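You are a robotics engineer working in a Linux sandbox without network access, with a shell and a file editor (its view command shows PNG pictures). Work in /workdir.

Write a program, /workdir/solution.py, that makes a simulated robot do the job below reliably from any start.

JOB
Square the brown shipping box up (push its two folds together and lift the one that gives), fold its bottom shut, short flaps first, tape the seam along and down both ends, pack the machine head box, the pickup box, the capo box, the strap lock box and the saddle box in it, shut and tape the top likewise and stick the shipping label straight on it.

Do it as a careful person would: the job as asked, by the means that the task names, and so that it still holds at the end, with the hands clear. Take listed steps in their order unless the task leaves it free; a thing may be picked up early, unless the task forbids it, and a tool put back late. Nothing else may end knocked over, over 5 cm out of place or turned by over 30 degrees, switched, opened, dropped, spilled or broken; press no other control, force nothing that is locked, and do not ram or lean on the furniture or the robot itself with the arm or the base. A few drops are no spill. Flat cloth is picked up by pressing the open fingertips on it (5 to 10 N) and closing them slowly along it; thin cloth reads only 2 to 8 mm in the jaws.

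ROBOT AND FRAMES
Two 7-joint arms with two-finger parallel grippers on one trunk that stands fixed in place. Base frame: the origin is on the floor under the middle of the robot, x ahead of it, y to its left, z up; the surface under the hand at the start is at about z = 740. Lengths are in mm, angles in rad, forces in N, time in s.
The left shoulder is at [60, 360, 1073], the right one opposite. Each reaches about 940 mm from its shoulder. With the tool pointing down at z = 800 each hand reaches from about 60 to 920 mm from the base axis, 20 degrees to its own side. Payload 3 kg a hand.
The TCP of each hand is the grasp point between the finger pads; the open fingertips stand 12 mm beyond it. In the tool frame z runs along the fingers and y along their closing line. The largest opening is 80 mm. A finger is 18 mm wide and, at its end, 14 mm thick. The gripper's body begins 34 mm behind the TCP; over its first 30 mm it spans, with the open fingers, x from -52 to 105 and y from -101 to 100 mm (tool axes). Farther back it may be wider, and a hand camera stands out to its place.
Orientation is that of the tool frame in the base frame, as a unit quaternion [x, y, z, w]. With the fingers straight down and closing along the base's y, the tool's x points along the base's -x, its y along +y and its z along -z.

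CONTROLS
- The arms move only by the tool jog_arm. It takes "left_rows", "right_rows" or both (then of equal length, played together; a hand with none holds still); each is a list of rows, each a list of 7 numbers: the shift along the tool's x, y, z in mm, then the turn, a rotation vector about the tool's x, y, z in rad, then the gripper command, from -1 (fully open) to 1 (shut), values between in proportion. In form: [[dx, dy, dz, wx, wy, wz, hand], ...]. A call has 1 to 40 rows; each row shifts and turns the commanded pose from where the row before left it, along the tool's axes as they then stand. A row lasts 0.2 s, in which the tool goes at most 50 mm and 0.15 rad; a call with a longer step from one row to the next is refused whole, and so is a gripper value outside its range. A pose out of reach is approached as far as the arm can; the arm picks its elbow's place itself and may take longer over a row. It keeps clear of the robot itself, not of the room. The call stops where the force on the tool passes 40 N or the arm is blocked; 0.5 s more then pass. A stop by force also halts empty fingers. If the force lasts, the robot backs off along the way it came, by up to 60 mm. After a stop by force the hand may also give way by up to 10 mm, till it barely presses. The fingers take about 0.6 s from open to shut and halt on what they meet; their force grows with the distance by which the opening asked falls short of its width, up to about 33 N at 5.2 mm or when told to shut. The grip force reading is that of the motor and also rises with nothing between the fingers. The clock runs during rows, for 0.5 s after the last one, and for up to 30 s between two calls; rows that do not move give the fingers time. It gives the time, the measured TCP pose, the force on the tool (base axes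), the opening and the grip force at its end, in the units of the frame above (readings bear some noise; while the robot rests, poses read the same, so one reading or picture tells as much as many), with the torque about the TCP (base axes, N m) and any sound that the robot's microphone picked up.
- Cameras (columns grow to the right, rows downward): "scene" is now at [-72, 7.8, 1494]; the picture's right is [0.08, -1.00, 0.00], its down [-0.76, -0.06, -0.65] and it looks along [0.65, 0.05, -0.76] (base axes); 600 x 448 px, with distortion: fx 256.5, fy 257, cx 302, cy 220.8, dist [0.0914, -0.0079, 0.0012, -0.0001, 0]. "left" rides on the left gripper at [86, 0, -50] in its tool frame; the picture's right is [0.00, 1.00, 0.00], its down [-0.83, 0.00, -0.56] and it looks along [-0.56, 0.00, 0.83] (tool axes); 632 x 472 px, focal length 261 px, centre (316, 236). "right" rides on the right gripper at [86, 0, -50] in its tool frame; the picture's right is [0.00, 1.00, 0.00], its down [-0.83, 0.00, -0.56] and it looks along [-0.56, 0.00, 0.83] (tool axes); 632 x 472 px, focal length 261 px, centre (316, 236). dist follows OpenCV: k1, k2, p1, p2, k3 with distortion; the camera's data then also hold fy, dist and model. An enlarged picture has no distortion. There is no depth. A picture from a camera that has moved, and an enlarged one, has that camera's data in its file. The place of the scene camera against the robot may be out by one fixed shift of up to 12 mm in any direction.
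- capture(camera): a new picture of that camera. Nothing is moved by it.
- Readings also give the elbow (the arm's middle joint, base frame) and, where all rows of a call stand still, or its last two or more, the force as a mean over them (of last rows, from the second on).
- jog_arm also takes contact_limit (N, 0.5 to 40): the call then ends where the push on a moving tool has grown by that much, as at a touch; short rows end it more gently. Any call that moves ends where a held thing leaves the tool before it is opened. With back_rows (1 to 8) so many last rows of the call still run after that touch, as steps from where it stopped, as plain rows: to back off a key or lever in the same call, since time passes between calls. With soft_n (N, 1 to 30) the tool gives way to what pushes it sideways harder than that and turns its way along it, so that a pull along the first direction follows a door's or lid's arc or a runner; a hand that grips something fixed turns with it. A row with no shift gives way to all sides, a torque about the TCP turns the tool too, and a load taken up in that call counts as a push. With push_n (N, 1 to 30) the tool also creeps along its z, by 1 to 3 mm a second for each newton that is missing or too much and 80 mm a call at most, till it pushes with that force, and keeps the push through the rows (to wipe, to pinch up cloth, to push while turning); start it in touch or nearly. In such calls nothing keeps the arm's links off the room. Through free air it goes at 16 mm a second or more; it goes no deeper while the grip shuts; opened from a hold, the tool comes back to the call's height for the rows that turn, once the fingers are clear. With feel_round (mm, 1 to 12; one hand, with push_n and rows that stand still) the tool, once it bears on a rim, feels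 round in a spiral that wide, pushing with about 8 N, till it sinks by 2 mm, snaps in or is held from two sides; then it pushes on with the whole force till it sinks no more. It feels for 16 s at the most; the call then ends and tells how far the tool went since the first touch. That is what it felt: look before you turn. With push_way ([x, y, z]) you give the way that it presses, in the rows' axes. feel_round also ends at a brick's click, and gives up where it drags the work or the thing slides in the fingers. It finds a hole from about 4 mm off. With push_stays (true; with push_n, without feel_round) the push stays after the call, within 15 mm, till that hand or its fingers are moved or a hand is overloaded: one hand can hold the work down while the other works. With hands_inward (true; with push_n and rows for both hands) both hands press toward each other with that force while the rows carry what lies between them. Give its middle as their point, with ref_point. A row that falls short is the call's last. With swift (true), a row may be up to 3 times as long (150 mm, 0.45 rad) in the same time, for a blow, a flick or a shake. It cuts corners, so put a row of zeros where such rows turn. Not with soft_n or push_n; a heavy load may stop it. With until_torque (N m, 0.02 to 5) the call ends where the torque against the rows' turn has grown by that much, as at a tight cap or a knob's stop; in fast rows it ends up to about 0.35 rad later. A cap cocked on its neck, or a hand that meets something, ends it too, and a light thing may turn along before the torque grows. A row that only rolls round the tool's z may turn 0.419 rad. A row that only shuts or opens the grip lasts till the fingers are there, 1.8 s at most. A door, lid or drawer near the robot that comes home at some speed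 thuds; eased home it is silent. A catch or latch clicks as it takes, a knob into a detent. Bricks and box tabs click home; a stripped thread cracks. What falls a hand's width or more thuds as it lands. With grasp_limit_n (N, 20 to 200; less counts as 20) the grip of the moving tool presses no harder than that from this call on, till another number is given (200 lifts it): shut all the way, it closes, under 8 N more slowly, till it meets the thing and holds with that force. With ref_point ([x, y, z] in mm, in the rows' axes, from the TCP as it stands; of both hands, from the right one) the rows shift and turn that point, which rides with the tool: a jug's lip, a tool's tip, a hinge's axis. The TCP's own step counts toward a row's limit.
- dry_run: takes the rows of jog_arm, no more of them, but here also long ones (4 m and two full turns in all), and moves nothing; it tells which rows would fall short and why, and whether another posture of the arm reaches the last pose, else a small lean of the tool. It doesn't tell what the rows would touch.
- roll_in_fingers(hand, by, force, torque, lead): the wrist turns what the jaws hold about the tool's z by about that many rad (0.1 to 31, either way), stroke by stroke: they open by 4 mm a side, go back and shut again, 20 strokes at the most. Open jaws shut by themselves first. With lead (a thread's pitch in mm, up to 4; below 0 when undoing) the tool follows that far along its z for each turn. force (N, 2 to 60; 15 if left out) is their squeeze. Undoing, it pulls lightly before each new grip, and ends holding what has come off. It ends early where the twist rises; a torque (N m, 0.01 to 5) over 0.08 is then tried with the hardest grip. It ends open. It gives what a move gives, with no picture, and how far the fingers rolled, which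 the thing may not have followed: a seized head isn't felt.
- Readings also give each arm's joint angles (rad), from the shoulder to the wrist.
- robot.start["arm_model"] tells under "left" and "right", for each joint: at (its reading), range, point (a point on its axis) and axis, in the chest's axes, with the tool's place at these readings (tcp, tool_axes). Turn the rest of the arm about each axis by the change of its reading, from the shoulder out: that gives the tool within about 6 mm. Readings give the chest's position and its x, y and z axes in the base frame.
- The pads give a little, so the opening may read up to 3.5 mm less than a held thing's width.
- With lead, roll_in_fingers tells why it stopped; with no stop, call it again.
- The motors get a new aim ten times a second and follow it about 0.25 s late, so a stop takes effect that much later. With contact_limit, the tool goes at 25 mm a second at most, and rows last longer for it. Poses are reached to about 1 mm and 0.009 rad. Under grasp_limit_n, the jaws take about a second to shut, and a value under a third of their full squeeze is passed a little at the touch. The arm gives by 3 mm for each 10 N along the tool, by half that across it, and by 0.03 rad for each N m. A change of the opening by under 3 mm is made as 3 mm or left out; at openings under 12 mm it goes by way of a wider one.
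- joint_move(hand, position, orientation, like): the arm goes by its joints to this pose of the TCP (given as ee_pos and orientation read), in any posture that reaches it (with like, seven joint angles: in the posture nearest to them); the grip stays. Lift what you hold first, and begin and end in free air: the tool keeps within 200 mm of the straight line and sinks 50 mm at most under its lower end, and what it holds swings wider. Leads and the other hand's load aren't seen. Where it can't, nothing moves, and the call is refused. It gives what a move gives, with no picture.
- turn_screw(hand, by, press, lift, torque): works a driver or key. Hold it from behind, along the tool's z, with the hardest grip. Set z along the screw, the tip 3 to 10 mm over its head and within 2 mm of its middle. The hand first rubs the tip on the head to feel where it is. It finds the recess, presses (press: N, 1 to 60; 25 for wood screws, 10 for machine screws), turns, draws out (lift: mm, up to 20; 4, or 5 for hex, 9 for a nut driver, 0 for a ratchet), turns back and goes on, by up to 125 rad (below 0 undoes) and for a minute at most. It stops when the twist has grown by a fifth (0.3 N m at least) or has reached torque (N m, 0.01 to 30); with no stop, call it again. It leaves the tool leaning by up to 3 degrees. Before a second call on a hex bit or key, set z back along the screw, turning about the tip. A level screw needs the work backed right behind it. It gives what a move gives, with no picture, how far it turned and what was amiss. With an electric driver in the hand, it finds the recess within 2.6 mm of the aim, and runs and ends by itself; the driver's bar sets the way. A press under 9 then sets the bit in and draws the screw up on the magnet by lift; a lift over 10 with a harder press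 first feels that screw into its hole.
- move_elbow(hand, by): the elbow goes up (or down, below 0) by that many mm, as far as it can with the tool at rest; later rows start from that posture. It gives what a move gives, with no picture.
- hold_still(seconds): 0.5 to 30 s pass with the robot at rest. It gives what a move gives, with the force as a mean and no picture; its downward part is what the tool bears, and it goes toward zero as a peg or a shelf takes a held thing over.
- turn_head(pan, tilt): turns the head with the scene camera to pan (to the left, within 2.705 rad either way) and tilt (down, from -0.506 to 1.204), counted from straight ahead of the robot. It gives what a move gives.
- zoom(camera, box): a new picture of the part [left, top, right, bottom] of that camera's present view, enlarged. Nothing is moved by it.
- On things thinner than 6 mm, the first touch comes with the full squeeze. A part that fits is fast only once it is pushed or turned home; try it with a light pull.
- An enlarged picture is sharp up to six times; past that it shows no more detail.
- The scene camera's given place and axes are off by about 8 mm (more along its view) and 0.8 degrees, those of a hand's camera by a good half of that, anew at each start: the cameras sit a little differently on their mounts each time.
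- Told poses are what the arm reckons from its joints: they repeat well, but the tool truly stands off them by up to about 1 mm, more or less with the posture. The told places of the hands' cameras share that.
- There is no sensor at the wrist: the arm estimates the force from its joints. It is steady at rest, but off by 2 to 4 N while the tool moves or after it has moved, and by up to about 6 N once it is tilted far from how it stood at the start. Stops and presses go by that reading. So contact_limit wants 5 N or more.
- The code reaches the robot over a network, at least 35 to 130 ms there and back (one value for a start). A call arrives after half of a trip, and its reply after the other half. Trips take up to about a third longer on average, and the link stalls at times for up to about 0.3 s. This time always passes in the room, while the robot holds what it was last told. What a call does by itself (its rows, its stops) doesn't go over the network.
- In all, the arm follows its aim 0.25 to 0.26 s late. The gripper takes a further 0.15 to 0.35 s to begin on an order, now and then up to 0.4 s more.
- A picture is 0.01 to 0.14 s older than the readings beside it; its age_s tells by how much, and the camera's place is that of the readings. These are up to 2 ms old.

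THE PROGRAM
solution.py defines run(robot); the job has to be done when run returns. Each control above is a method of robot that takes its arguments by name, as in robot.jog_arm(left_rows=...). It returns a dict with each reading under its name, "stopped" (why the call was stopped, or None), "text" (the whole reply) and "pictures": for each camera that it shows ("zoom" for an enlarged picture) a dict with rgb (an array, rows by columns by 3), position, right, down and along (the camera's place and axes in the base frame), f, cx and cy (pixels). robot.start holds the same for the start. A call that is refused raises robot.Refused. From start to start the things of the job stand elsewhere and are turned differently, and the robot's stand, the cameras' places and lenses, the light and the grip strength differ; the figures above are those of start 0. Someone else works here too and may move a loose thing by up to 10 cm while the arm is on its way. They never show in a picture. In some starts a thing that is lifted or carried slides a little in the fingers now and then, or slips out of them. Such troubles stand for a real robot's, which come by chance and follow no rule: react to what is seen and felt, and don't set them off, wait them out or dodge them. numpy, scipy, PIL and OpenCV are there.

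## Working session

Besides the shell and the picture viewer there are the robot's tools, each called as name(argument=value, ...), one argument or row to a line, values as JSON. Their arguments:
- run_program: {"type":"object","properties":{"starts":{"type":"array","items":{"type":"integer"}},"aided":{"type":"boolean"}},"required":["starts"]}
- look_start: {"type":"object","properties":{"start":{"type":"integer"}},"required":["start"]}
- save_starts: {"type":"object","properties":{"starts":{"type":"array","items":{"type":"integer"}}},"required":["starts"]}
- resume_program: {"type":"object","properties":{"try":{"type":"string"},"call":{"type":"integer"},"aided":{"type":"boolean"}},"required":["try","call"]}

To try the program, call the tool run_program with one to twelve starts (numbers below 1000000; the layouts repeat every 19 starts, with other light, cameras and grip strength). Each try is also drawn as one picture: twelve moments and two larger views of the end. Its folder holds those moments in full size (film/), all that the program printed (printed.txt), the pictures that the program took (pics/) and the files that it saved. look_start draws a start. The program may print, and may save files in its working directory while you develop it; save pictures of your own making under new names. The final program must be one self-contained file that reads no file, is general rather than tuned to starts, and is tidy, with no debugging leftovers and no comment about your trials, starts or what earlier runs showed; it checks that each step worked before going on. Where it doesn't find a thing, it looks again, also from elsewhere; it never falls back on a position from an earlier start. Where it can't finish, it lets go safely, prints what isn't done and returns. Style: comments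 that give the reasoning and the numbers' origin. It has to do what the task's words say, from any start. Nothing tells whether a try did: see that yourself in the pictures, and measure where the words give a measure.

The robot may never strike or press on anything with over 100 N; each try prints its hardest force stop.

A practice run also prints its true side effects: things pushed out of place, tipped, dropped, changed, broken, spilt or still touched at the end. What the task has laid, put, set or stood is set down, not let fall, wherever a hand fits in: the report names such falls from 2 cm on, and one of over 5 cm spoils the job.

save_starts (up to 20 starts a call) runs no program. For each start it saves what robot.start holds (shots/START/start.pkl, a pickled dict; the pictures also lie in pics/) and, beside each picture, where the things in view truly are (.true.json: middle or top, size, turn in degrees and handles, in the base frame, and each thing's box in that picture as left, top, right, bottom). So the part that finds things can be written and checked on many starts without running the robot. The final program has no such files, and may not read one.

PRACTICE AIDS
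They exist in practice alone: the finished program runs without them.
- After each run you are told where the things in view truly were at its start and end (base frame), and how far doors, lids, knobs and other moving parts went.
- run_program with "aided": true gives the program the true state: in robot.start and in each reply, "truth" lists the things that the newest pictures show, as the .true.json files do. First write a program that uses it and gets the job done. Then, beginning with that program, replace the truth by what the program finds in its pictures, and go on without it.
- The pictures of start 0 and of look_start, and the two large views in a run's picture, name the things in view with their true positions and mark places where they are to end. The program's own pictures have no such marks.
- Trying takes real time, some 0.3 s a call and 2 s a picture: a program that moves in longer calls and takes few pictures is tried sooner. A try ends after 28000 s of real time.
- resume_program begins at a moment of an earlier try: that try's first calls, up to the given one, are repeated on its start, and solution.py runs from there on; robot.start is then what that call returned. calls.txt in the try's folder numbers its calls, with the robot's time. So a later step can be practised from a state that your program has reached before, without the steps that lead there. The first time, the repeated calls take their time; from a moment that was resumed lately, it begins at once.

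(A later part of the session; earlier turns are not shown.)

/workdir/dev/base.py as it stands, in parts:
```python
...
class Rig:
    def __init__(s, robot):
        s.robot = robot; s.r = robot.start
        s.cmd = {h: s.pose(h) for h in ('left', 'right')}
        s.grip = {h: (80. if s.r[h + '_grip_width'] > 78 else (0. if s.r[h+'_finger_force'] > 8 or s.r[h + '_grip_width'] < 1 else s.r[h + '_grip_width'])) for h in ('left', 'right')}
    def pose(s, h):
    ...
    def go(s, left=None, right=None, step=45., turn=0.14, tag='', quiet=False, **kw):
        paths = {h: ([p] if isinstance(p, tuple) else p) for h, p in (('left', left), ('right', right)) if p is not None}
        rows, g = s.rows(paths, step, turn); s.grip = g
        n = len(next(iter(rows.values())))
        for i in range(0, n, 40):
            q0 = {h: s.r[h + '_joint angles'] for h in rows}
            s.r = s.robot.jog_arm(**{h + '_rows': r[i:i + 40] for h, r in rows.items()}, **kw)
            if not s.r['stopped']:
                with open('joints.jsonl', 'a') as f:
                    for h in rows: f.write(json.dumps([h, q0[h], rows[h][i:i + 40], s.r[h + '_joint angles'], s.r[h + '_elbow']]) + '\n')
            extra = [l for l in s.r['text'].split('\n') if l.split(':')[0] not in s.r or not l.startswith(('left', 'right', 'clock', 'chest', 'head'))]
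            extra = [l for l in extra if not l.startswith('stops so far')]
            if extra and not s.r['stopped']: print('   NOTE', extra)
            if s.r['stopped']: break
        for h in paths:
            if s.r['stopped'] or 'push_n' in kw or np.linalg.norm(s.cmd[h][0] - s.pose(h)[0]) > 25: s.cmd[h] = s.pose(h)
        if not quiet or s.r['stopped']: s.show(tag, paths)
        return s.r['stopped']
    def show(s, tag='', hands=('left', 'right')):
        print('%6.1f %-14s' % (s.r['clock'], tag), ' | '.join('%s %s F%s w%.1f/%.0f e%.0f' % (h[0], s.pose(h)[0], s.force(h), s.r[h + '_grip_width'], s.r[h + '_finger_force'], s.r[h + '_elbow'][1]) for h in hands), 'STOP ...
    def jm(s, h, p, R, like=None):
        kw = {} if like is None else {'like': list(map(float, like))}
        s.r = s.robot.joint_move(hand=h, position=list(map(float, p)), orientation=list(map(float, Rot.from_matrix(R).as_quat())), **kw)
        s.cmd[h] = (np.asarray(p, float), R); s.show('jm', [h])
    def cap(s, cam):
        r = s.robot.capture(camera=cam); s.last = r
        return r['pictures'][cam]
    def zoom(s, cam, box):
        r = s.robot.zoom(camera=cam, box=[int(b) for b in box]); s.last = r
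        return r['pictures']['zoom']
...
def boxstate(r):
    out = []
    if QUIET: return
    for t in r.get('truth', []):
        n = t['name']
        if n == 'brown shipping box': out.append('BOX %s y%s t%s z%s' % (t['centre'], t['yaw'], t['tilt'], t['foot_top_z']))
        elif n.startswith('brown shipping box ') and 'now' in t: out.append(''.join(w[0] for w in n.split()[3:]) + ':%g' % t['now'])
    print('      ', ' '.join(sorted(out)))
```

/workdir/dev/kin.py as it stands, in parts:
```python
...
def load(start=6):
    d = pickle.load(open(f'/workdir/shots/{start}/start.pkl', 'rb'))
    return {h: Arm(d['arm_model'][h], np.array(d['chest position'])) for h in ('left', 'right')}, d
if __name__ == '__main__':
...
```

```bash
mkdir -p /workdir/src && cd /workdir && cat > src/a_geom.py <<'EOF'
"""Erect a shipping carton, tape it, pack five small boxes in it, close it and label it.

Lengths are in mm and angles in degrees, except joint angles and the robot's rows (rad).
A pose is a pair (position, rotation matrix) in the base frame.
"""
import math

import cv2
import numpy as np
from scipy.optimize import least_squares
from scipy.spatial.transform import Rotation

X, Y, Z = np.eye(3)
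HANDS = ("left", "right")


class Failed(Exception):
    """A step did not work out; the text says what was seen or felt."""


# ---------------------------------------------------------------- geometry

def unit(v):
    v = np.asarray(v, float)
    return v / np.linalg.norm(v)


def sin(deg):
    return math.sin(math.radians(deg))


def cos(deg):
    return math.cos(math.radians(deg))


def wrap(deg, period=360.0):
    return (deg + period / 2) % period - period / 2


def heading(v):
    return math.degrees(math.atan2(v[1], v[0]))


def rot(axis, deg):
    return Rotation.from_rotvec(unit(axis) * math.radians(deg)).as_matrix()


def frame(z, x):
    """The rotation whose z axis is z and whose x axis comes nearest to x."""
    z = unit(z)
    x = unit(np.asarray(x, float) - z * np.dot(x, z))
    return np.column_stack([x, np.cross(z, x), z])


def turn_between(R0, R1):
    """The turn from R0 to R1 as a rotation vector in R0's axes (rad)."""
    return Rotation.from_matrix(R0.T @ R1).as_rotvec()


def compose(a, b):
    return a[0] + a[1] @ b[0], a[1] @ b[1]


def inverse(a):
    return -a[1].T @ a[0], a[1].T


def place(pose, points):
    """Points given in a pose's frame, in the base frame."""
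    return np.asarray(points, float) @ pose[1].T + pose[0]


def local(pose, points):
    return (np.asarray(points, float) - pose[0]) @ pose[1]


def shifted(pose, by):
    return pose[0] + by, pose[1]


def tool_at(point, R, feature):
    """The tool pose that brings a point of the hand (tool axes) to a point of the room."""
    return np.asarray(point, float) - R @ np.asarray(feature, float), R


def between(a, b, share):
    turn = Rotation.from_rotvec(turn_between(a[1], b[1]) * share).as_matrix()
    return a[0] + (b[0] - a[0]) * share, a[1] @ turn


def densify(paths, step, turn):
    """Cuts the legs of equally long paths into pieces of at most step mm and turn rad.

    Returns the poses after each piece, and for each the index of the waypoint it leads to.
    """
    out, legs = {hand: [] for hand in paths}, []
    for k in range(1, len(next(iter(paths.values())))):
        n = max(max(np.linalg.norm(p[k][0] - p[k - 1][0]) / step,
                    np.linalg.norm(turn_between(p[k - 1][1], p[k][1])) / turn) for p in paths.values())
        n = max(1, math.ceil(n - 1e-6))
        legs += [k] * n
        for hand, p in paths.items():
            out[hand] += [between(p[k - 1], p[k], (i + 1) / n) for i in range(n)]
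    return out, legs


def steps(a, b, size):
    """Values from a to b, both included, at most size apart."""
    return np.linspace(a, b, max(1, math.ceil(abs(b - a) / size)) + 1)

EOF
cat > src/b_arm.py <<'EOF'

# ---------------------------------------------------------------- the arms' model and posture planning

# The hand in tool axes. The fingertips are 12 beyond the TCP and 18 wide; the body is a bar of
# 38 x 200; a block sits on its -x side, and the camera on a stalk on its +x side.
TIP, FINGER_HALF_WIDTH, FINGER_THICK = 12.0, 9.0, 14.0
HAND_BALLS = ([(0, y, z, 25) for y in (-80, -48, -16, 16, 48, 80) for z in (-57, -86)]
              + [(-36, 0, -56, 22), (-36, 0, -76, 22), (93, 0, -64, 21), (58, 0, -79, 12)])
FINGER_BALLS = [(0, y, z, 14) for y in (-47, -20, 20, 47) for z in (0, -22)]
JOINT_MARGIN = 0.12   # rad; nearer to a limit the controller leaves the least-motion rule
ARM_GAP = 15.0        # what the arms are to keep from the room and from each other


class Arm:
    """Kinematics of one arm for many postures at once, and its shape as a set of balls."""

    def __init__(self, model, chest):
        self.at = np.array(model["at"])
        self.low, self.high = np.array(model["range"]).T
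        self.points = np.array(model["point"]) + chest
        self.axes = np.array([unit(a) for a in model["axis"]])
        self.tool = (np.array(model["tcp"]) + chest,
                     Rotation.from_matrix(np.array(model["tool_axes"]).T).as_matrix())
        self.cross = np.array([np.cross(np.eye(3), a) for a in self.axes])
        shoulder, upper, elbow, wrist = self.points[[0, 2, 3, 4]]
        fore = self.axes[4] * np.sign(self.axes[4] @ (wrist - elbow))
        links = [(0, shoulder - 150 * Z, 75), (0, shoulder - 270 * Z, 90),
                 (1, shoulder + 0.45 * (upper - shoulder), 65), (2, shoulder + 0.8 * (upper - shoulder), 65),
                 (3, wrist - 300 * fore, 65), (4, wrist - 215 * fore, 62), (5, wrist, 56),
                 (5, place(self.tool, [0, 0, -232]), 52), (5, place(self.tool, [0, 0, -185]), 50),
                 (6, place(self.tool, [0, 0, -135]), 47)]
        for side in (-1, 1):   # the joints' drums, and the forearm's bridge, taken on both sides
            links += [(1, shoulder + 70 * side * self.axes[1], 66), (2, elbow + 55 * side * self.axes[3], 60),
                      (4, wrist - 125 * fore + 60 * side * self.axes[5], 48),
                      (4, wrist + 62 * side * self.axes[5], 58), (6, place(self.tool, [0, 68 * side, -130]), 26)]
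        self.links = sorted(links, key=lambda ball: ball[0])
        self.load = []   # balls (tool axes) round what the hand holds

    def frames(self, Q):
        """Each link's motion from the model's posture, as turns (n, 7, 3, 3) and shifts (n, 7, 3)."""
        angle = (Q - self.at)[..., None, None]
        own = np.eye(3) + np.sin(angle) * self.cross + (1 - np.cos(angle)) * (self.cross @ self.cross)
        own_shift = self.points - np.einsum("njab,jb->nja", own, self.points)
        turns, shifts = own.copy(), own_shift.copy()
        for j in range(1, 7):
            turns[:, j] = turns[:, j - 1] @ own[:, j]
            shifts[:, j] = shifts[:, j - 1] + np.einsum("nab,nb->na", turns[:, j - 1], own_shift[:, j])
        return turns, shifts

    def pose(self, q):
        turns, shifts = self.frames(np.asarray(q)[None])
        return compose((shifts[0, 6], turns[0, 6]), self.tool)

    def step_to(self, Q, pose, damping=1e-5):
        """One least-motion step of the postures Q towards a pose; also how far off they were."""
        turns, shifts = self.frames(Q)
        p, R = turns[:, 6] @ self.tool[0] + shifts[:, 6], turns[:, 6] @ self.tool[1]
        axes = np.einsum("njab,jb->nja", turns, self.axes)
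        points = np.einsum("njab,jb->nja", turns, self.points) + shifts
        Jt = np.concatenate([np.cross(axes, p[:, None] - points) / 1000, axes], axis=2)
        error = np.hstack([(pose[0] - p) / 1000, Rotation.from_matrix(pose[1] @ R.transpose(0, 2, 1)).as_rotvec()])
        dq = (Jt @ np.linalg.solve(Jt.transpose(0, 2, 1) @ Jt + damping * np.eye(6), error[..., None]))[..., 0]
        dq *= np.minimum(1, 0.5 / (np.abs(dq).max(axis=1, keepdims=True) + 1e-9))
        return Q + dq, np.linalg.norm(error, axis=1)

    def postures(self, pose, near, rng):
        """A spread of postures that reach a pose, those found from the posture near first."""
        Q = np.vstack([near, near + rng.normal(0, 0.5, (30, 7)), rng.uniform(self.low, self.high, (130, 7))])
        for _ in range(45):
            Q, off = self.step_to(np.clip(Q, self.low + JOINT_MARGIN, self.high - JOINT_MARGIN), pose, 1e-3)
        found = []
        for q in Q[off < 2e-3]:
            if all(np.abs(q - other).max() > 0.12 for other in found):
                found.append(q)
        return np.array(found).reshape(-1, 7)

    def follow(self, Q, poses):
        """The postures (n, t, 7) in which the controller would take the tool through the poses.

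        Also gives each one's reserve: under 0 it meets a joint's limit or a singular posture.
        """
        track, reserve = [], np.full(len(Q), 9.0)
        for pose in poses:
            before = Q
            for _ in range(3):
                Q, off = self.step_to(Q, pose)
            margin = np.minimum(Q - self.low, self.high - Q).min(axis=1)
            reserve = np.minimum.reduce([reserve, margin / JOINT_MARGIN - 1, (2e-3 - off) * 2e3,
                                         (0.42 - np.abs(Q - before).max(axis=1)) * 8, (Q[:, 3] - 0.6) * 4])
            track.append(Q)
        return np.stack(track, axis=1), reserve

    def balls(self, Q, fingers=True):
        """Centres (n, k, 3), radii and link numbers of the arm's balls; 7 is the hand, 8 its end."""
        rows = self.links + [(7, place(self.tool, b[:3]), b[3]) for b in HAND_BALLS]
        if fingers:
            rows += [(8, place(self.tool, b[:3]), b[3]) for b in FINGER_BALLS + self.load]
        link = np.array([row[0] for row in rows])
        turns, shifts = self.frames(Q)
        own = np.minimum(link, 6)
        centres = np.einsum("nkab,kb->nka", turns[:, own], np.array([row[1] for row in rows])) + shifts[:, own]
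        return centres, np.array([row[2] for row in rows], float), link


def ball_gap(a, ra, b, rb):
    """The least gap between two sets of balls, for each of n moments."""
    square = ((a * a).sum(-1)[:, :, None] + (b * b).sum(-1)[:, None] - 2 * a @ b.transpose(0, 2, 1))
    return (np.sqrt(np.maximum(square, 0)) - ra[:, None] - rb).min(axis=(1, 2))


class Room:
    """What the arms must keep clear of: the bench's top, the wall at the left, and boxes round things."""

    def __init__(self):
        self.top = 740.0
        self.wall = (np.array([0.0, 520.0, 0.0]), -Y)   # a point and the normal; cautious until it is seen
        self.things = {}                               # name: (pose, half sizes)

    def gaps(self, centres, radii, skip=()):
        gap = np.minimum(centres[..., 2] - self.top, (centres - self.wall[0]) @ self.wall[1])
        for name, (pose, half) in self.things.items():
            if name not in skip:
                out = np.abs(local(pose, centres)) - half
                gap = np.minimum(gap, np.linalg.norm(np.maximum(out, 0), axis=-1) + np.minimum(out.max(-1), 0))
        return gap - radii


class Planner:
    """Picks postures for tool paths, and finds free ways from one posture to another."""

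    def __init__(self, start, room):
        chest = np.array(start["chest position"])
        self.arms = {hand: Arm(start["arm_model"][hand], chest) for hand in HANDS}
        self.room = room
        self.rng = np.random.default_rng(0)

    def clearance(self, hand, Q, touch=None):
        """How far the postures Q keep from the room and from the arm's own base and upper arm.

        With touch (names of things), the hand is at work: its path is laid out by the step
        itself, so the fingers, and the hand against those things, are left out.
        """
        centres, radii, link = self.arms[hand].balls(Q, fingers=touch is None)
        arm, end = (link >= 2) & (link < 7), link >= 7
        gap = self.room.gaps(centres[:, arm], radii[arm]).min(axis=1)
        own = ball_gap(centres[:, link >= 5], radii[link >= 5], centres[:, link <= 1], radii[link <= 1])
        folded = ball_gap(centres[:, end], radii[end], centres[:, (link == 2) | (link == 3)],
                          radii[(link == 2) | (link == 3)])
        # The hand's balls are generous by a few mm and its place is known exactly: it may come nearer.
        near = self.room.gaps(centres[:, end], radii[end], touch or ()).min(axis=1)
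        return np.minimum.reduce([gap, own, folded, near + (0 if touch is None else ARM_GAP)])

    def mutual(self, left, right, fingers=True):
        a, ra, _ = self.arms["left"].balls(left, fingers)
        b, rb, _ = self.arms["right"].balls(right, fingers)
        return ball_gap(a, ra, b, rb)

    def tracks(self, hand, poses, now, touch, stay=False):
        """The usable ways to play the poses as (worth, track), best first; with stay, from now alone."""
        arm = self.arms[hand]
        Q = now[None] if stay else arm.postures(poses[0], now, self.rng)
        if not len(Q):
            return []
        tracks, reserve = arm.follow(Q, poses)
        found = []
        for track, spare in zip(tracks, reserve):
            if spare > -0.5:
                spare = min(spare, self.clearance(hand, track, touch).min() / ARM_GAP - 1, 1.5)
                found.append((spare - 0.08 * np.abs(track[0] - now).sum(), spare, track))
        return sorted((f for f in found if f[1] > -0.5), key=lambda f: -f[0])

    def choose(self, paths, now, touch, stay=()):
        """Postures for the hands' paths, played together: (reserve, {hand: track}), or (-9, None)."""
        dense, _ = densify({hand: [p[0]] + list(p) for hand, p in paths.items()}, 30, 0.12)
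        count = len(next(iter(dense.values())))
        options = {hand: self.tracks(hand, dense[hand], now[hand], touch, hand in stay)[:8] if hand in paths
                   else [(9, 9, np.tile(now[hand], (count, 1)))] for hand in HANDS}
        best = (-99, -9, None)
        for worth_l, spare_l, left in options["left"]:
            for worth_r, spare_r, right in options["right"]:
                if min(worth_l, worth_r) > best[0]:
                    spare = min(spare_l, spare_r, self.mutual(left, right, False).min() / ARM_GAP - 1)
                    worth = spare + min(worth_l - spare_l, worth_r - spare_r)
                    if spare > -0.5 and worth > best[0]:
                        best = (worth, spare, {"left": left, "right": right})
        return best[1:]

    def way(self, hand, now, goal):
        """Joint waypoints from the present posture to the goal, clear of everything, or None."""
        arm, other = self.arms[hand], now["left" if hand == "right" else "right"]

        def gaps(Q):
            pair = (Q, other[None]) if hand == "left" else (other[None], Q)
            return np.minimum(self.clearance(hand, Q), self.mutual(*pair))

        ends = np.array([now[hand], goal])
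        end_gaps = gaps(ends) - 3

        def free(a, b):
            # Near its ends the way may be as tight as they are; elsewhere it keeps a wide berth.
            Q = np.linspace(a, b, 2 + int(np.abs(b - a).sum() / 0.06))
            need = (end_gaps + 40 * np.abs(Q[:, None] - ends).max(axis=2)).min(axis=1)
            return bool(np.all(gaps(Q) >= np.minimum(need, 2 * ARM_GAP)))

        if free(*ends):
            return [goal]
        trees = [([ends[0]], [-1]), ([ends[1]], [-1])]
        for k in range(2500):   # two trees of free postures grow until they see each other
            (nodes, parents), (far_nodes, far_parents) = trees[k % 2], trees[1 - k % 2]
            aim = ends[0] + (ends[1] - ends[0]) * self.rng.random() + self.rng.normal(0, 0.4 + k / 1500, 7)
            aim = np.clip(aim, arm.low + JOINT_MARGIN, arm.high - JOINT_MARGIN)
            i = int(np.argmin(np.linalg.norm(np.array(nodes) - aim, axis=1)))
            new = nodes[i] + (aim - nodes[i]) * min(1, 0.8 / np.linalg.norm(aim - nodes[i]))
            if not free(nodes[i], new):
                continue
            nodes.append(new)
            parents.append(i)
            j = int(np.argmin(np.linalg.norm(np.array(far_nodes) - new, axis=1)))
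            if free(new, far_nodes[j]):
                halves = [self.branch(nodes, parents, len(nodes) - 1), self.branch(far_nodes, far_parents, j)]
                chain = halves[k % 2][::-1] + halves[1 - k % 2]
                short, i = [], 0
                while i < len(chain) - 1:
                    i = next(j for j in range(len(chain) - 1, i, -1) if j == i + 1 or free(chain[i], chain[j]))
                    short.append(chain[i])
                return short
        return None

    @staticmethod
    def branch(nodes, parents, i):
        chain = []
        while i >= 0:
            chain.append(nodes[i])
            i = parents[i]
        return chain

EOF
cat > src/c_rig.py <<'EOF'

# ---------------------------------------------------------------- driving the robot

ROW_STEP, ROW_TURN = 45.0, 0.14   # a little under the limits of a row


class Rig:
    """Moves the hands along poses in the base frame and keeps the latest readings."""

    def __init__(self, robot):
        self.robot, self.reply = robot, robot.start
        self.room = Room()
        self.planner = Planner(robot.start, self.room)
        # Rows count from the commanded pose, which under load is not the measured one.
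        self.aim = {hand: self.pose(hand) for hand in HANDS}
        self.jaws = {hand: self.opening(hand) for hand in HANDS}

    def pose(self, hand):
        return (np.array(self.reply[hand + "_ee_pos"], float),
                Rotation.from_quat(self.reply[hand + "_orientation"]).as_matrix())

    def force(self, hand):
        return np.array(self.reply[hand + "_contact_force"], float)

    def opening(self, hand):
        return float(self.reply[hand + "_grip_width"])

    def joints(self):
        return {hand: np.array(self.reply[hand + "_joint angles"], float) for hand in HANDS}

    def play(self, rows, **options):
        """Plays rows {hand: rows}, 40 to a call; returns why it stopped, or None."""
        for i in range(0, len(next(iter(rows.values()))), 40):
            self.reply = self.robot.jog_arm(**{hand + "_rows": r[i:i + 40] for hand, r in rows.items()}, **options)
            if self.reply["stopped"]:
                break
        return self.reply["stopped"]

    def move(self, paths, step=ROW_STEP, turn=ROW_TURN, jaws=None, may_stop=False, **options):
        """Takes the hands through their waypoints {hand: poses}, with the openings jaws {hand: mm}."""
        self.jaws.update(jaws or {})
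        dense, _ = densify({hand: [self.aim[hand]] + list(p) for hand, p in paths.items()}, step, turn)
        rows = {}
        for hand, poses in dense.items():
            grip = float(np.clip(1 - self.jaws[hand] / 40, -1, 1))
            rows[hand] = [[*map(float, a[1].T @ (b[0] - a[0])), *map(float, turn_between(a[1], b[1])), grip]
                          for a, b in zip([self.aim[hand]] + poses, poses)]
        stopped = self.play(rows, **options)
        for hand, poses in dense.items():
            off = np.linalg.norm(poses[-1][0] - self.pose(hand)[0])
            askew = np.linalg.norm(turn_between(poses[-1][1], self.pose(hand)[1]))
            if not stopped and (off > 20 or askew > 0.15):   # more than the arm gives under 40 N
                stopped = f"the {hand} hand fell short by {off:.0f} mm and {askew:.2f} rad"
        for hand, poses in dense.items():
            self.aim[hand] = self.pose(hand) if stopped else poses[-1]
        if stopped and not may_stop:
            raise Failed(stopped)
        return stopped

    def grip(self, jaws, **options):
        """Sets the openings {hand: mm} with the tools at rest, and waits for the fingers."""
        self.move({hand: [self.aim[hand]] * 3 for hand in jaws}, jaws=jaws, may_stop=True, **options)

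    def rest(self, seconds=0.5):
        """Waits; the forces then read as a mean."""
        self.reply = self.robot.hold_still(seconds=seconds)

    def swing(self, hand, goal, pose):
        """Goes by the joints, through free air, into the posture goal, which reaches pose."""
        arm = self.planner.arms[hand]
        for _ in range(4):
            way = self.planner.way(hand, self.joints(), goal)
            if way is None:
                break
            chain = [self.joints()[hand]]
            for q in way:   # short legs, so that the robot's own way is the one that was checked
                chain += list(np.linspace(chain[-1], q, 2 + int(np.abs(q - chain[-1])[:6].max() / 1.0))[1:])
            try:
                for q in chain[1:]:
                    p, R = pose if q is chain[-1] else arm.pose(q)
                    self.reply = self.robot.joint_move(
                        hand=hand, position=p.tolist(), orientation=Rotation.from_matrix(R).as_quat().tolist(),
                        like=q.tolist())
                    self.aim[hand] = self.pose(hand) if self.reply["stopped"] else (p, R)
                    if self.reply["stopped"]:
                        raise Failed(self.reply["stopped"])
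                return
            except self.robot.Refused:
                continue
        raise Failed(f"no free way for the {hand} arm")

    def ready(self, paths, touch=(), stay=()):
        """Brings the hands to the first poses of their paths, in postures that serve for all the rest."""
        _, tracks = self.planner.choose(paths, self.joints(), touch, stay)
        if tracks is None:
            raise Failed("no posture serves for the " + " and ".join(paths) + " hand's path")
        self.enter(paths, tracks, stay)

    def enter(self, paths, tracks, stay=()):
        hands = [hand for hand in paths if hand not in stay]
        if len(hands) == 2:   # the arm whose goal is not in the other's way goes first
            now = self.joints()
            if (self.planner.mutual(tracks["left"][:1], now["right"][None])
                    < self.planner.mutual(now["left"][None], tracks["right"][:1])):
                hands = ["right", "left"]
        for hand in hands:
            self.swing(hand, tracks[hand][0], paths[hand][0])

EOF
cat > dev/dbg.py <<'EOF'

# ---- development helpers
import json, time
np.set_printoptions(precision=1, suppress=True, linewidth=170)
def tr(r, name):
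    for t in r.get('truth', []):
        if t['name'] == name: return t
def boxstate(r):
    out = []
    for t in r.get('truth', []):
        n = t['name']
        if n == 'brown shipping box': out.append('BOX %s y%s t%s' % (t['centre'], t['yaw'], t['tilt']))
        elif n.startswith('brown shipping box ') and 'now' in t and 'back wall' not in n: out.append(''.join(w[0] for w in n.split()[3:]) + ':%g' % t['now'])
    return ' '.join(sorted(out))
def show(g, tag='', hands=HANDS, box=True):
    r = g.reply
    print('%5.0f %-10s' % (r['clock'], tag), ' | '.join('%s %s F%s w%.1f' % (h[0], np.round(g.pose(h)[0]).astype(int), g.force(h), r[h + '_grip_width']) for h in hands), boxstate(r) if box else '')
class Spy:
    """prints what the replies say beyond the readings"""
    def __init__(s, robot): s.robot = robot; s.start = robot.start; s.Refused = robot.Refused; s.n = 0
    def __getattr__(s, name):
        f = getattr(s.robot, name)
        def call(**kw):
            try: r = f(**kw)
            except s.Refused as e:
                print('   REFUSED', name, str(e)[:300]); raise
            s.n += 1; s.last = r
            if 'clock' in r:
                extra = [l for l in r['text'].split('\n') if not (l.split(':')[0] in r and l.startswith(('left', 'right', 'clock', 'chest', 'head', 'stops so far')))]
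                if extra: print('   NOTE #%d' % s.n, name, extra)
                if name == 'joint_move':
                    d = np.abs(np.array(r[kw['hand'] + '_joint angles']) - kw['like']).max()
                    if d > 0.08: print('   posture off by %.2f' % d)
            return r
        return call
def cap(g, cam):
    r = g.robot.capture(camera=cam); g.reply = dict(g.reply, truth=r.get('truth', []))
    return r['pictures'][cam]
def project0(pic, P):
    d = np.atleast_2d(np.asarray(P, float)) - pic['position']
    z = d @ pic['along']; x = d @ pic['right'] / z; y = d @ pic['down'] / z
    k = 1 + (x*x + y*y) * pic['dist'][0] if pic.get('dist') is not None else 1
    return np.column_stack([pic['cx'] + pic['f'] * x * k, pic['cy'] + pic.get('fy', pic['f']) * y * k])
def zoom_at(g, cam, pic, P, half):
    u, v = project0(pic, P)[0]; H, W = pic['rgb'].shape[:2]
    u = np.clip(u, half, W - half); v = np.clip(v, half * .75, H - half * .75)
    return g.robot.zoom(camera=cam, box=[int(b) for b in (u - half, v - half * .75, u + half, v + half * .75)])['pictures']['zoom']
def eye_pose(eye, target, up):
    a = unit(np.asarray(target, float) - eye)
    R = frame(a, up) @ frame([-0.56, 0, 0.83], X).T
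    return tool_at(eye, R, [86., 0, -50])
def room_from_truth(g, things):
    for t in things:
        if 'size' in t and 'centre' in t and 'shipping box' not in t['name'].replace('shipping box leaflet', ''):
            g.room.things[t['name']] = ((np.array(t['centre'], float), rot(Z, t['yaw'])), np.array(t['size']) / 2.)
EOF
cat > dev/t1.py <<'EOF'
import pickle, time
src = ''.join(open('/workdir/' + f).read() for f in ('src/a_geom.py', 'src/b_arm.py', 'src/c_rig.py', 'dev/dbg.py'))
exec(src)
d = pickle.load(open('/workdir/shots/6/start.pkl', 'rb'))
room = Room(); room.wall = (np.array([0, 545., 0]), -Y); P = Planner(d, room)
now = {h: np.array(d[h + '_joint angles']) for h in HANDS}
print(P.arms['left'].pose(now['left']))
for hx in (320, 400, 484, 550):
  for yaw in (0, 20, 40):
    # grip the back bottom flap, stand up
    R0 = rot(Z, yaw) @ frame(X, Y); p0 = np.array([hx - 65, -30, 872.])
    for flip in (0, 180):
        Rf = rot(Z, flip)
        path = [(p0 - 50 * R0[:, 2], R0 @ Rf), (p0, R0 @ Rf), (p0 + 100 * Z, R0 @ Rf)] + [(p0 + np.array([150*a/90, 0, 100 + 60*a/90]), rot(Y, a) @ R0 @ Rf) for a in (30, 60, 90)]
        t = time.time(); s, tk = P.choose({'right': path}, now, ())
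        print(hx, yaw, flip, round(s, 2), None if tk is None else tk['right'][0], '%.2fs' % (time.time() - t))
        if tk is not None and hx == 400:
            t = time.time(); w = P.way('right', now, tk['right'][0]); print('   way', None if w is None else len(w), '%.2fs' % (time.time() - t))
EOF
python3 dev/t1.py
```

```text
(array([ 396.5,  383.9, 1039.9]), array([[-1.,  0., -0.],
       [ 0.,  1.,  0.],
       [ 0.,  0., -1.]]))
320 0 0 0.94 [-0.7 -0.5  2.5  2.6 -1.2  1.3 -1.7] 0.07s
320 0 180 0.96 [ 1.6  0.4  0.2  2.6 -1.4  1.7  1.5] 0.06s
320 20 0 -9 None 0.05s
320 20 180 -0.37 [ 1.1  0.4  0.6  2.9 -1.8  1.8  1.6] 0.05s
320 40 0 -9 None 0.04s
320 40 180 -9 None 0.04s
400 0 0 1.09 [ 2.3  0.6 -0.8  2.6 -1.5  1.2 -1.7] 0.06s
   way 2 0.04s
400 0 180 1.43 [ 1.3  0.4  0.2  2.6 -1.7  1.7  1.5] 0.06s
   way 1 0.00s
400 20 0 -0.05 [-0.9 -0.4  2.5  2.8 -1.9  1.3 -1.4] 0.06s
   way 1 0.01s
400 20 180 -0.03 [ 2.2  0.4 -0.7  2.8 -1.9  1.3  1.7] 0.05s
   way 2 0.03s
400 40 0 -9 None 0.04s
400 40 180 -9 None 0.04s
484 0 0 0.49 [ 0.   0.9  1.1  2.7 -2.4  2.2 -2.1] 0.05s
484 0 180 1.5 [ 2.2  0.6 -0.8  2.6 -1.7  1.1  1.5] 0.05s
484 20 0 -9 None 0.05s
484 20 180 -9 None 0.05s
484 40 0 -9 None 0.05s
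484 40 180 -9 None 0.04s
550 0 0 -9 None 0.05s
550 0 180 1.5 [ 0.1  0.7  0.9  2.6 -2.4  1.9  1.2] 0.05s
550 20 0 -9 None 0.05s
550 20 180 -9 None 0.05s
550 40 0 -9 None 0.04s
550 40 180 -9 None 0.04s
```

```bash
cd /workdir
cat > mk.sh <<'EOF'
#!/bin/bash
cd /workdir; cat src/*.py dev/dbg.py "$@" > solution.py; python3 -m py_compile solution.py; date
EOF
chmod +x mk.sh
cat > dev/x_sq.py <<'EOF'
def setup(robot, wall=545.):
    g = Rig(Spy(robot)); g.room.wall = (np.array([0, wall, 0]), -Y)
    room_from_truth(g, robot.start['truth']); return g
def square_paths(A, u):
    """A: left fold hinge; u: from left to right"""
    e = lambda a: cos(a) * u + sin(a) * Z
    RL = frame(-e(96), -u)
    EL = A - 3.6*Z + 3.4 * Z
    def left(d): return tool_at(EL + d * u, RL, [-9, 0, 12])
    def right(th, d):
        mu = float(np.interp(th, [40, 100], [10, 42])); nr = e(mu)
        RR = frame(-e(90 + mu), nr)
        # the left wall is kept off by the block of the left hand
        keep = 0
        for bx, bz in ((-52, -45), (-52, -82)):
            b = place(left(0), [bx, 0, bz]) - A
            keep = max(keep, b @ u - (b @ Z) * cos(th) / sin(th) + 3.6 / sin(th)) if th > 30 else 0
        keep = max(keep, 3.6 * sin(th - 6) - 0.5)
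        C = A + (keep + 230) * u + 172 * e(th)
        return tool_at(C + 3.6 * max(sin(mu), cos(th - 90 - mu)) * nr - d * u, RR, [-9, 0, 5])
    return left, right
def square(g, A, u, top=98):
    left, right = square_paths(A, u)
    press = [(2, -6), (2, -2), (2, 0), (2, 2), (2, 4), (3, 4), (4, 4), (5, 4), (6, 4), (6, 6), (6, 8), (6, 9), (6, 9)]
    press += [(t, np.interp(t, [6, 20, 45], [9, 3, 1.5])) for t in list(range(8, 20, 2)) + list(range(20, top + 1, 3))]
    back = [(t, np.interp(t, [35, 45, top], [-8, 0, 1])) for t in range(top - 5, 34, -5)]
    L = [shifted(left(-6), 90 * Z), shifted(left(-6), 8 * Z)] + [left(d) for t, d in press] + [left(0) for _ in back]
    R = [shifted(right(2, -6), 90 * Z), shifted(right(2, -6), 8 * Z)] + [right(t, d) for t, d in press + back]
    L += [shifted(L[-1], 120 * Z)]; R += [shifted(R[-1], 60 * Z + 20 * u)]
    g.ready({'left': L, 'right': R})
    n = 2 + len(press)
    g.move({'left': L[:n], 'right': R[:n]}, jaws={'left': 40, 'right': 10}); show(g, 'squared')
    g.move({'left': L[n:], 'right': R[n:]}); show(g, 'released')
EOF
cat > dev/e4.py <<'EOF'
def run(robot):
    g = setup(robot); cap(g, 'scene')
    square(g, np.array([535, 286, 743.6]), -Y)
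    cap(g, 'scene'); f = tr(g.reply, 'brown shipping box back bottom flap'); th = tr(g.reply, 'brown shipping box left wall')['now']
    H = np.array(f['pivot'], float); print(H, th)
    g.room.things['carton'] = ((np.array([535, H[1] + 60, 805]), np.eye(3)), np.array([137, 180, 68]))
    grasp = (H - 70 * X, frame(X, -Y))
    # stand up: the hinge ends at H2, the far wall's top
    H2 = np.array([590, -30, 740 + 86 + 101 + 0.5])
    end = (H2 + 70 * Z, rot(Y, 90) @ grasp[1])
    path = [shifted(grasp, -45 * X), grasp, shifted(grasp, 25 * Z)]
    for a in (15, 30, 45, 60, 75, 90):
        h = max(187 * sin(a) + 135 * cos(a), 160) + 18
        Hh = H + (H2 - H) * a / 90; Hh[2] = 740 + h
        path.append((Hh + rot(Y, a) @ (-70 * X), rot(Y, a) @ grasp[1]))
    path.append(end)
    g.ready({'right': path}, touch=['carton'])
    g.move({'right': path[1:2]}, jaws={'right': 40}); g.grip({'right': 0}); show(g, 'gripped')
    g.move({'right': path[2:-1]}, step=20, turn=0.08); show(g, 'turned')
    g.move({'right': path[-1:]}, step=5); cap(g, 'scene'); show(g, 'stood')
    for t in g.reply['truth']:
        if 'brown' in t['name'] and 'pivot' in t and 'top' not in t['name']: print(t['name'], t['pivot'], t['axis'])
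    g.room.things['carton'] = ((np.array([510, 10, 877]), np.eye(3)), np.array([90, 180, 137]))
    # left short flap, when square: hinge along x at
    Hs = H2 + np.array([-1.8 - 86, 115, -3.6])
    def push(a, r, lam, out=0):
        d = cos(a) * Z - sin(a) * Y; n = cos(a) * Y + sin(a) * Z
        R = frame(-sin(lam) * Y - cos(lam) * Z, Z)
        edge = 9 if R[:, 0] @ n < 0 else -9
        return tool_at(Hs + r * d + (3.6 + out) * n, R, [edge, 0, 12])
    pre = [push(0, 45, 70, 120), push(0, 45, 70, 0)]
    fold = {a: push(a, min(45, 32 / max(sin(a), .01)), 70) for a in range(0, 106, 5)}
    g.ready({'left': pre + list(fold.values())}, touch=['carton'])
    g.move({'left': pre[1:]}, step=10, jaws={'left': 60}); show(g, 'at flap')
    a0 = 0
    for a1 in (20, 45, 70, 90, 105):
        g.move({'left': [fold[a] for a in range(a0, a1 + 1, 5)]}); g.rest(); show(g, 'fold %d' % a1)
        if a1 in (45, 90): cap(g, 'scene')
        if a1 in (45, 90, 105):
            g.move({'left': [fold[a] for a in range(a1, 14, -5)]}); g.rest(); show(g, 'back'); a0 = 15
        else: a0 = a1
    g.move({'left': pre[:1]}); g.rest(5); cap(g, 'scene'); cap(g, 'left'); show(g, 'away')
EOF
./mk.sh dev/x_sq.py dev/e4.py
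```

```text
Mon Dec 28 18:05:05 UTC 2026
```

run_program(
  starts=[6],
  aided=true,
)

```text
start 6: the program crashed; ended at 22 s after 7 calls; force stops 0; side effects: none; picture: runs/008_start6/film.png
truly, at the start (base frame, mm): brown shipping box middle [535.0, 171.0, 742.0], turned -90.0 degrees; machine head box middle [726.0, 376.0, 759.0], turned -90.0 degrees; brown shipping box inside top [490.0, 171.0, 829.0], turned -90.0 degrees; pickup box middle [411.0, 440.0, 758.0], turned -83.0 degrees; capo box middle [594.0, 447.0, 754.0], turned -87.0 degrees; strap lock box middle [798.0, 248.0, 755.0], turned -62.0 degrees; saddle box middle [821.0, 36.0, 752.0], turned -68.0 degrees; shipping label middle [680.0, -380.0, 815.0], turned -90.0 degrees; brown shipping box back wall middle [535.0, -1.0, 752.0], turned to 178.0 degrees (shut 90.0, open 0.0); red tape gun middle [548.0, -216.0, 769.0], turned 2.0 degrees; brown shipping box back bottom flap middle [441.0, -1.0, 752.0], turned to 0.0 degrees (shut 90.0, open 0.0); brown shipping box back top flap middle [629.0, -1.0, 752.0], turned to 0.0 degrees (shut 90.0, open 0.0); brown shipping box left bottom flap middle [445.0, 200.0, 749.0], turned to 0.0 degrees (shut 90.0, open 0.0); brown shipping box front bottom flap middle [441.0, 171.0, 742.0], turned to 0.0 degrees (shut 90.0, open 0.0); brown shipping box left wall middle [535.0, 200.0, 749.0], turned to 2.0 degrees (shut 90.0, open 0.0); brown shipping box front top flap middle [629.0, 171.0, 742.0], turned to 0.0 degrees (shut 90.0, open 0.0)
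truly, at the end (base frame, mm): brown shipping box middle [534.0, 170.0, 742.0], turned -90.0 degrees; machine head box middle [726.0, 376.0, 759.0], turned -90.0 degrees; brown shipping box inside top [489.0, 170.0, 829.0], turned -90.0 degrees; pickup box middle [411.0, 440.0, 758.0], turned -83.0 degrees; capo box middle [594.0, 447.0, 754.0], turned -87.0 degrees; strap lock box middle [798.0, 248.0, 755.0], turned -62.0 degrees; saddle box middle [821.0, 36.0, 752.0], turned -68.0 degrees; shipping label middle [680.0, -380.0, 815.0], turned -90.0 degrees; brown shipping box left wall middle [534.0, 210.0, 786.0], turned to 27.8 degrees (shut 90.0, open 0.0); brown shipping box left top flap middle [624.0, 210.0, 786.0], turned to 0.0 degrees (shut 90.0, open 0.0); brown shipping box left bottom flap middle [443.0, 210.0, 786.0], turned to 0.0 degrees (shut 90.0, open 0.0); brown shipping box back wall middle [534.0, 18.0, 826.0], turned to 152.2 degrees (shut 90.0, open 0.0); brown shipping box right wall middle [534.0, -22.0, 782.0], turned to 27.8 degrees (shut 90.0, open 0.0); red tape gun middle [548.0, -216.0, 769.0], turned 2.0 degrees; brown shipping box right bottom flap middle [444.0, -22.0, 782.0], turned to -0.0 degrees (shut 90.0, open 0.0); brown shipping box right top flap middle [625.0, -21.0, 782.0], turned to -0.0 degrees (shut 90.0, open 0.0)
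truly, parts that move: brown shipping box back wall turns from 90 (shut) to 0 (open) degrees: 178 at the start, 84.6 to 178 on the way, 152.2 at the end; brown shipping box back bottom flap turns from 90 (shut) to 0 (open) degrees: 0 at the start, 0 to 0.9 on the way, 0.9 at the end; brown shipping box back top flap turns from 90 (shut) to 0 (open) degrees: 0 at the start, 0 to 0 on the way, 0 at the end; brown shipping box left bottom flap turns from 90 (shut) to 0 (open) degrees: 0 at the start, 0 to 0 on the way, 0 at the end; brown shipping box front bottom flap turns from 90 (shut) to 0 (open) degrees: 0 at the start, 0 to 0 on the way, 0 at the end; brown shipping box left wall turns from 90 (shut) to 0 (open) degrees: 2 at the start, 2 to 95.4 on the way, 27.8 at the end; brown shipping box front top flap turns from 90 (shut) to 0 (open) degrees: 0 at the start, 0 to 0.1 on the way, 0.1 at the end; brown shipping box left top flap turns from 90 (shut) to 0 (open) degrees: 0 at the start, 0 to 0 on the way, 0 at the end
   18 squared    l [536 297 755] F[1.6 6.1 2.5] w39.9 | r [536  25 928] F[-0.5 -2.2  6.1] w10.2 BOX [535.0, 127.0, 742.0] y-90.0 t0 bbf:0 btf:0 fbf:0 ftf:0.1 lbf:0 ltf:0 lw:95.4
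   22 released   l [535 297 874] F[ 0.9  0.3 -0.3] w39.9 | r [ 535 -116  915] F[ 0.7  0.  -0.2] w10.2 BOX [534.0, 170.0, 742.0] y-90.0 t0 bbf:0.9 btf:0 ftf:0.1 lbf:0 ltf:0 lw:27.8
[484.  18. 826.] 27.8
Traceback (most recent call last):
  File "solution.py", line 559, in run
    g.ready({'right': path}, touch=['carton'])
    ~~~~~~~^^^^^^^^^^^^^^^^^^^^^^^^^^^^^^^^^^^
  File "solution.py", line 442, in ready
    raise Failed("no posture serves for the " + " and ".join(paths) + " hand's path")
<run_path>.Failed: no posture serves for the right hand's path
```

```bash
cd /workdir; head -c 1500 $(ls -d runs/* | tail -1)/printed.txt
```

```text
   18 squared    l [536 297 755] F[1.6 6.1 2.5] w39.9 | r [536  25 928] F[-0.5 -2.2  6.1] w10.2 BOX [535.0, 127.0, 742.0] y-90.0 t0 bbf:0 btf:0 fbf:0 ftf:0.1 lbf:0 ltf:0 lw:95.4
   22 released   l [535 297 874] F[ 0.9  0.3 -0.3] w39.9 | r [ 535 -116  915] F[ 0.7  0.  -0.2] w10.2 BOX [534.0, 170.0, 742.0] y-90.0 t0 bbf:0.9 btf:0 ftf:0.1 lbf:0 ltf:0 lw:27.8
[484.  18. 826.] 27.8
Traceback (most recent call last):
  File "solution.py", line 559, in run
    g.ready({'right': path}, touch=['carton'])
    ~~~~~~~^^^^^^^^^^^^^^^^^^^^^^^^^^^^^^^^^^^
  File "solution.py", line 442, in ready
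    raise Failed("no posture serves for the " + " and ".join(paths) + " hand's path")
<run_path>.Failed: no posture serves for the right hand's path
```

```bash
cd /workdir && python3 - <<'EOF'
s=open('dev/x_sq.py').read()
s=s.replace("((-52, -45), (-52, -82))","((-52, -45), (-52, -82), (-45, -105), (-45, -160))").replace("keep = max(keep, b @ u - (b @ Z) * cos(th) / sin(th) + 3.6 / sin(th)) if th > 30 else 0","keep = max(keep, b @ u - min(b @ Z, 172 * sin(th)) * cos(th) / sin(th) + 3.6 / sin(th)) if th > 30 and (bz > -50 or th > 90) else keep")
s=s.replace("[40, 100], [10, 42]","[40, 100, 130], [10, 42, 48]")
open('dev/x_sq.py','w').write(s)
EOF
cat > dev/e5.py <<'EOF'
def run(robot):
    g = setup(robot); cap(g, 'scene')
    left, right = square_paths(np.array([535, 286, 743.6]), -Y)
    press = [(2, -6), (2, -2), (2, 0), (2, 2), (2, 4), (3, 4), (4, 4), (5, 4), (6, 4), (6, 6), (6, 8), (6, 9), (6, 9)]
    press += [(t, np.interp(t, [6, 20, 45], [9, 3, 1.5])) for t in list(range(8, 20, 2)) + list(range(20, 96, 3))]
    L = [shifted(left(-6), 90 * Z), shifted(left(-6), 8 * Z)] + [left(d) for t, d in press]
    R = [shifted(right(2, -6), 90 * Z), shifted(right(2, -6), 8 * Z)] + [right(t, d) for t, d in press]
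    g.ready({'left': L, 'right': R})
    g.move({'left': L, 'right': R}, jaws={'left': 40, 'right': 10}); g.rest(); show(g, 'squared')
    for k in range(3): g.rest(7); show(g, 'held')
    def down(top):
        for t in range(top - 10, 29, -10):
            g.move({'right': [right(t + 5, 1), right(t, 1)]}); g.rest(); show(g, 'back %d' % t, ['right'])
            th = tr(g.reply, 'brown shipping box left wall')['now']
            if th > t + 6: break
        return t
    t = down(95)
    g.move({'right': [right(a, 1.5) for a in range(t, 121, 5)]}); show(g, 'over 120')
    t = down(120)
    g.move({'right': [right(a, 1.5) for a in range(t, 141, 5)]}); show(g, 'over 140'); cap(g, 'scene')
    t = down(140)
    g.rest(20); show(g, 'later')
EOF
./mk.sh dev/x_sq.py dev/e5.py
```

```text
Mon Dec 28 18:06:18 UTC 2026
```

run_program(
  starts=[6],
  aided=true,
)

```text
start 6: the program crashed; ended at 73 s after 33 calls; force stops 1, the hardest at 57 N; side effects: post carton right is still touched; post carton back is still touched; post carton left is still touched; picture: runs/009_start6/film.png
truly, at the start (base frame, mm): brown shipping box middle [535.0, 171.0, 742.0], turned -90.0 degrees; machine head box middle [726.0, 376.0, 759.0], turned -90.0 degrees; brown shipping box inside top [490.0, 171.0, 829.0], turned -90.0 degrees; pickup box middle [411.0, 440.0, 758.0], turned -83.0 degrees; capo box middle [594.0, 447.0, 754.0], turned -87.0 degrees; strap lock box middle [798.0, 248.0, 755.0], turned -62.0 degrees; saddle box middle [821.0, 36.0, 752.0], turned -68.0 degrees; shipping label middle [680.0, -380.0, 815.0], turned -90.0 degrees; brown shipping box back wall middle [535.0, -1.0, 752.0], turned to 178.0 degrees (shut 90.0, open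 0.0); red tape gun middle [548.0, -216.0, 769.0], turned 2.0 degrees; brown shipping box back bottom flap middle [441.0, -1.0, 752.0], turned to 0.0 degrees (shut 90.0, open 0.0); brown shipping box back top flap middle [629.0, -1.0, 752.0], turned to 0.0 degrees (shut 90.0, open 0.0); brown shipping box left bottom flap middle [445.0, 200.0, 749.0], turned to 0.0 degrees (shut 90.0, open 0.0); brown shipping box front bottom flap middle [441.0, 171.0, 742.0], turned to 0.0 degrees (shut 90.0, open 0.0); brown shipping box left wall middle [535.0, 200.0, 749.0], turned to 2.0 degrees (shut 90.0, open 0.0); brown shipping box front top flap middle [629.0, 171.0, 742.0], turned to 0.0 degrees (shut 90.0, open 0.0)
truly, at the end (base frame, mm): brown shipping box middle [525.0, 120.0, 742.0], turned -90.0 degrees; machine head box middle [726.0, 376.0, 759.0], turned -90.0 degrees; brown shipping box inside top [480.0, 120.0, 829.0], turned -90.0 degrees; pickup box middle [411.0, 440.0, 758.0], turned -83.0 degrees; capo box middle [594.0, 447.0, 754.0], turned -87.0 degrees; strap lock box middle [798.0, 248.0, 755.0], turned -62.0 degrees; saddle box middle [821.0, 36.0, 752.0], turned -68.0 degrees; brown shipping box left wall middle [524.0, 256.0, 827.0], turned to 103.1 degrees (shut 90.0, open 0.0); brown shipping box right wall middle [526.0, 23.0, 828.0], turned to 103.1 degrees (shut 90.0, open 0.0); brown shipping box left top flap middle [614.0, 257.0, 827.0], turned to 0.0 degrees (shut 90.0, open 0.0); brown shipping box right top flap middle [616.0, 23.0, 828.0], turned to -0.0 degrees (shut 90.0, open 0.0); brown shipping box back wall middle [525.0, 159.0, 913.0], turned to 76.9 degrees (shut 90.0, open 0.0); brown shipping box left bottom flap middle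 [434.0, 256.0, 827.0], turned to -0.0 degrees (shut 90.0, open 0.0); brown shipping box right bottom flap middle [435.0, 22.0, 828.0], turned to -0.0 degrees (shut 90.0, open 0.0); brown shipping box back top flap middle [619.0, 160.0, 913.0], turned to 0.0 degrees (shut 90.0, open 0.0); brown shipping box back bottom flap middle [430.0, 158.0, 912.0], turned to 1.6 degrees (shut 90.0, open 0.0)
truly, parts that move: brown shipping box back wall turns from 90 (shut) to 0 (open) degrees: 178 at the start, 75.7 to 178 on the way, 76.9 at the end; brown shipping box back bottom flap turns from 90 (shut) to 0 (open) degrees: 0 at the start, 0 to 1.7 on the way, 1.6 at the end; brown shipping box back top flap turns from 90 (shut) to 0 (open) degrees: 0 at the start, 0 to 0 on the way, 0 at the end; brown shipping box left bottom flap turns from 90 (shut) to 0 (open) degrees: 0 at the start, 0 to 0 on the way, -0 at the end; brown shipping box front bottom flap turns from 90 (shut) to 0 (open) degrees: 0 at the start, 0 to 0 on the way, 0 at the end; brown shipping box left wall turns from 90 (shut) to 0 (open) degrees: 2 at the start, 2 to 104.3 on the way, 103.1 at the end; brown shipping box front top flap turns from 90 (shut) to 0 (open) degrees: 0 at the start, 0 to 0.2 on the way, 0.1 at the end; brown shipping box left top flap turns from 90 (shut) to 0 (open) degrees: 0 at the start, 0 to 0 on the way, 0 at the end
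ltf:0 lw:86.2
   46 back 75    r [534 -20 920] F[ 0.1 -0.1  1.5] w10.2 BOX [528.0, 139.0, 742.0] y-92.0 t0 bbf:1.6 btf:0 fbf:0 ftf:0.2 lbf:-0 ltf:0 lw:78.4
   48 back 65    r [535 -36 908] F[ 0.6  0.7 -0.8] w10.2 BOX [527.0, 154.0, 742.0] y-92.0 t0 bbf:1.6 btf:0 fbf:0 ftf:0.2 lbf:-0 ltf:0 lw:67.6
   50 back 55    r [536 -53 892] F[0.9 0.9 0.1] w10.2 BOX [526.0, 168.0, 742.0] y-91.0 t0 bbf:1.6 btf:0 fbf:0 ftf:0.1 lbf:-0 ltf:0 lw:55.7
   52 back 45    r [535 -76 872] F[ 0.7 -0.2  0.5] w10.2 BOX [526.0, 169.0, 742.0] y-91.0 t0 bbf:1.6 btf:0 fbf:0 ftf:0.1 lbf:-0 ltf:0 lw:45.6
   54 back 35    r [535 -95 849] F[ 0.  -1.8  1.9] w10.2 BOX [526.0, 169.0, 742.0] y-91.0 t0 btf:0 fbf:0 ftf:0.1 lbf:-0 ltf:0 lw:35.6
   59 over 120   l [535 298 753] F[ 0.4  8.9 -3.8] w39.9 | r [536  33 918] F[-0.3 -1.8 26.5] w10.2 BOX [525.0, 116.0, 743.0] y-91.0 t0 bbf:1.5 btf:0 fbf:0 ftf:0.1 lbf:-0 ltf:0 lw:104.3
   61 back 110   r [535  29 918] F[ 2.4 -3.   2.3] w10.2 BOX [524.0, 114.0, 742.0] y-91.0 t0 bbf:1.5 btf:0 fbf:0 ftf:0.1 lbf:-0 ltf:0 lw:103.4
   63 back 100   r [535  27 924] F[ 0.1  0.  -1.4] w10.2 BOX [524.0, 116.0, 742.0] y-91.0 t0 bbf:1.5 btf:0 fbf:0 ftf:0.1 lbf:-0 ltf:0 lw:100.6
   65 back 90    r [534  10 926] F[ 0.2  0.1 -0.7] w10.2 BOX [523.0, 129.0, 742.0] y-90.0 t0 bbf:1.7 btf:0 fbf:0 ftf:0.1 lbf:-0 ltf:0 lw:90.6
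   67 back 80    r [534 -10 923] F[ 0.2  0.3 -0.6] w10.2 BOX [524.0, 131.0, 742.0] y-90.0 t0 bbf:1.6 btf:0 fbf:0 ftf:0.1 lbf:-0 ltf:0 lw:84
   69 back 70    r [534 -28 914] F[ 0.7 -0.4 -0.6] w10.2 BOX [523.0, 132.0, 742.0] y-90.0 t0 bbf:1.6 btf:0 fbf:0 ftf:0.1 lbf:-0 ltf:0 lw:78.7
   NOTE #33 jog_arm ['stopped in row 14 (right hand): the force on the tool passed its limit at 57 N (the readings are from after the stop); the commanded pose is now the measured one']
Traceback (most recent call last):
  File "solution.py", line 562, in run
    g.move({'right': [right(a, 1.5) for a in range(t, 141, 5)]}); show(g, 'over 140'); cap(g, 'scene')
    ~~~~~~^^^^^^^^^^^^^^^^^^^^^^^^^^^^^^^^^^^^^^^^^^^^^^^^^^^^^^
  File "solution.py", line 403, in move
    raise Failed(stopped)
<run_path>.Failed: stopped in row 14 (right hand): the force on the tool passed its limit at 57 N (the readings are from after the stop); the commanded pose is now the measured one
```

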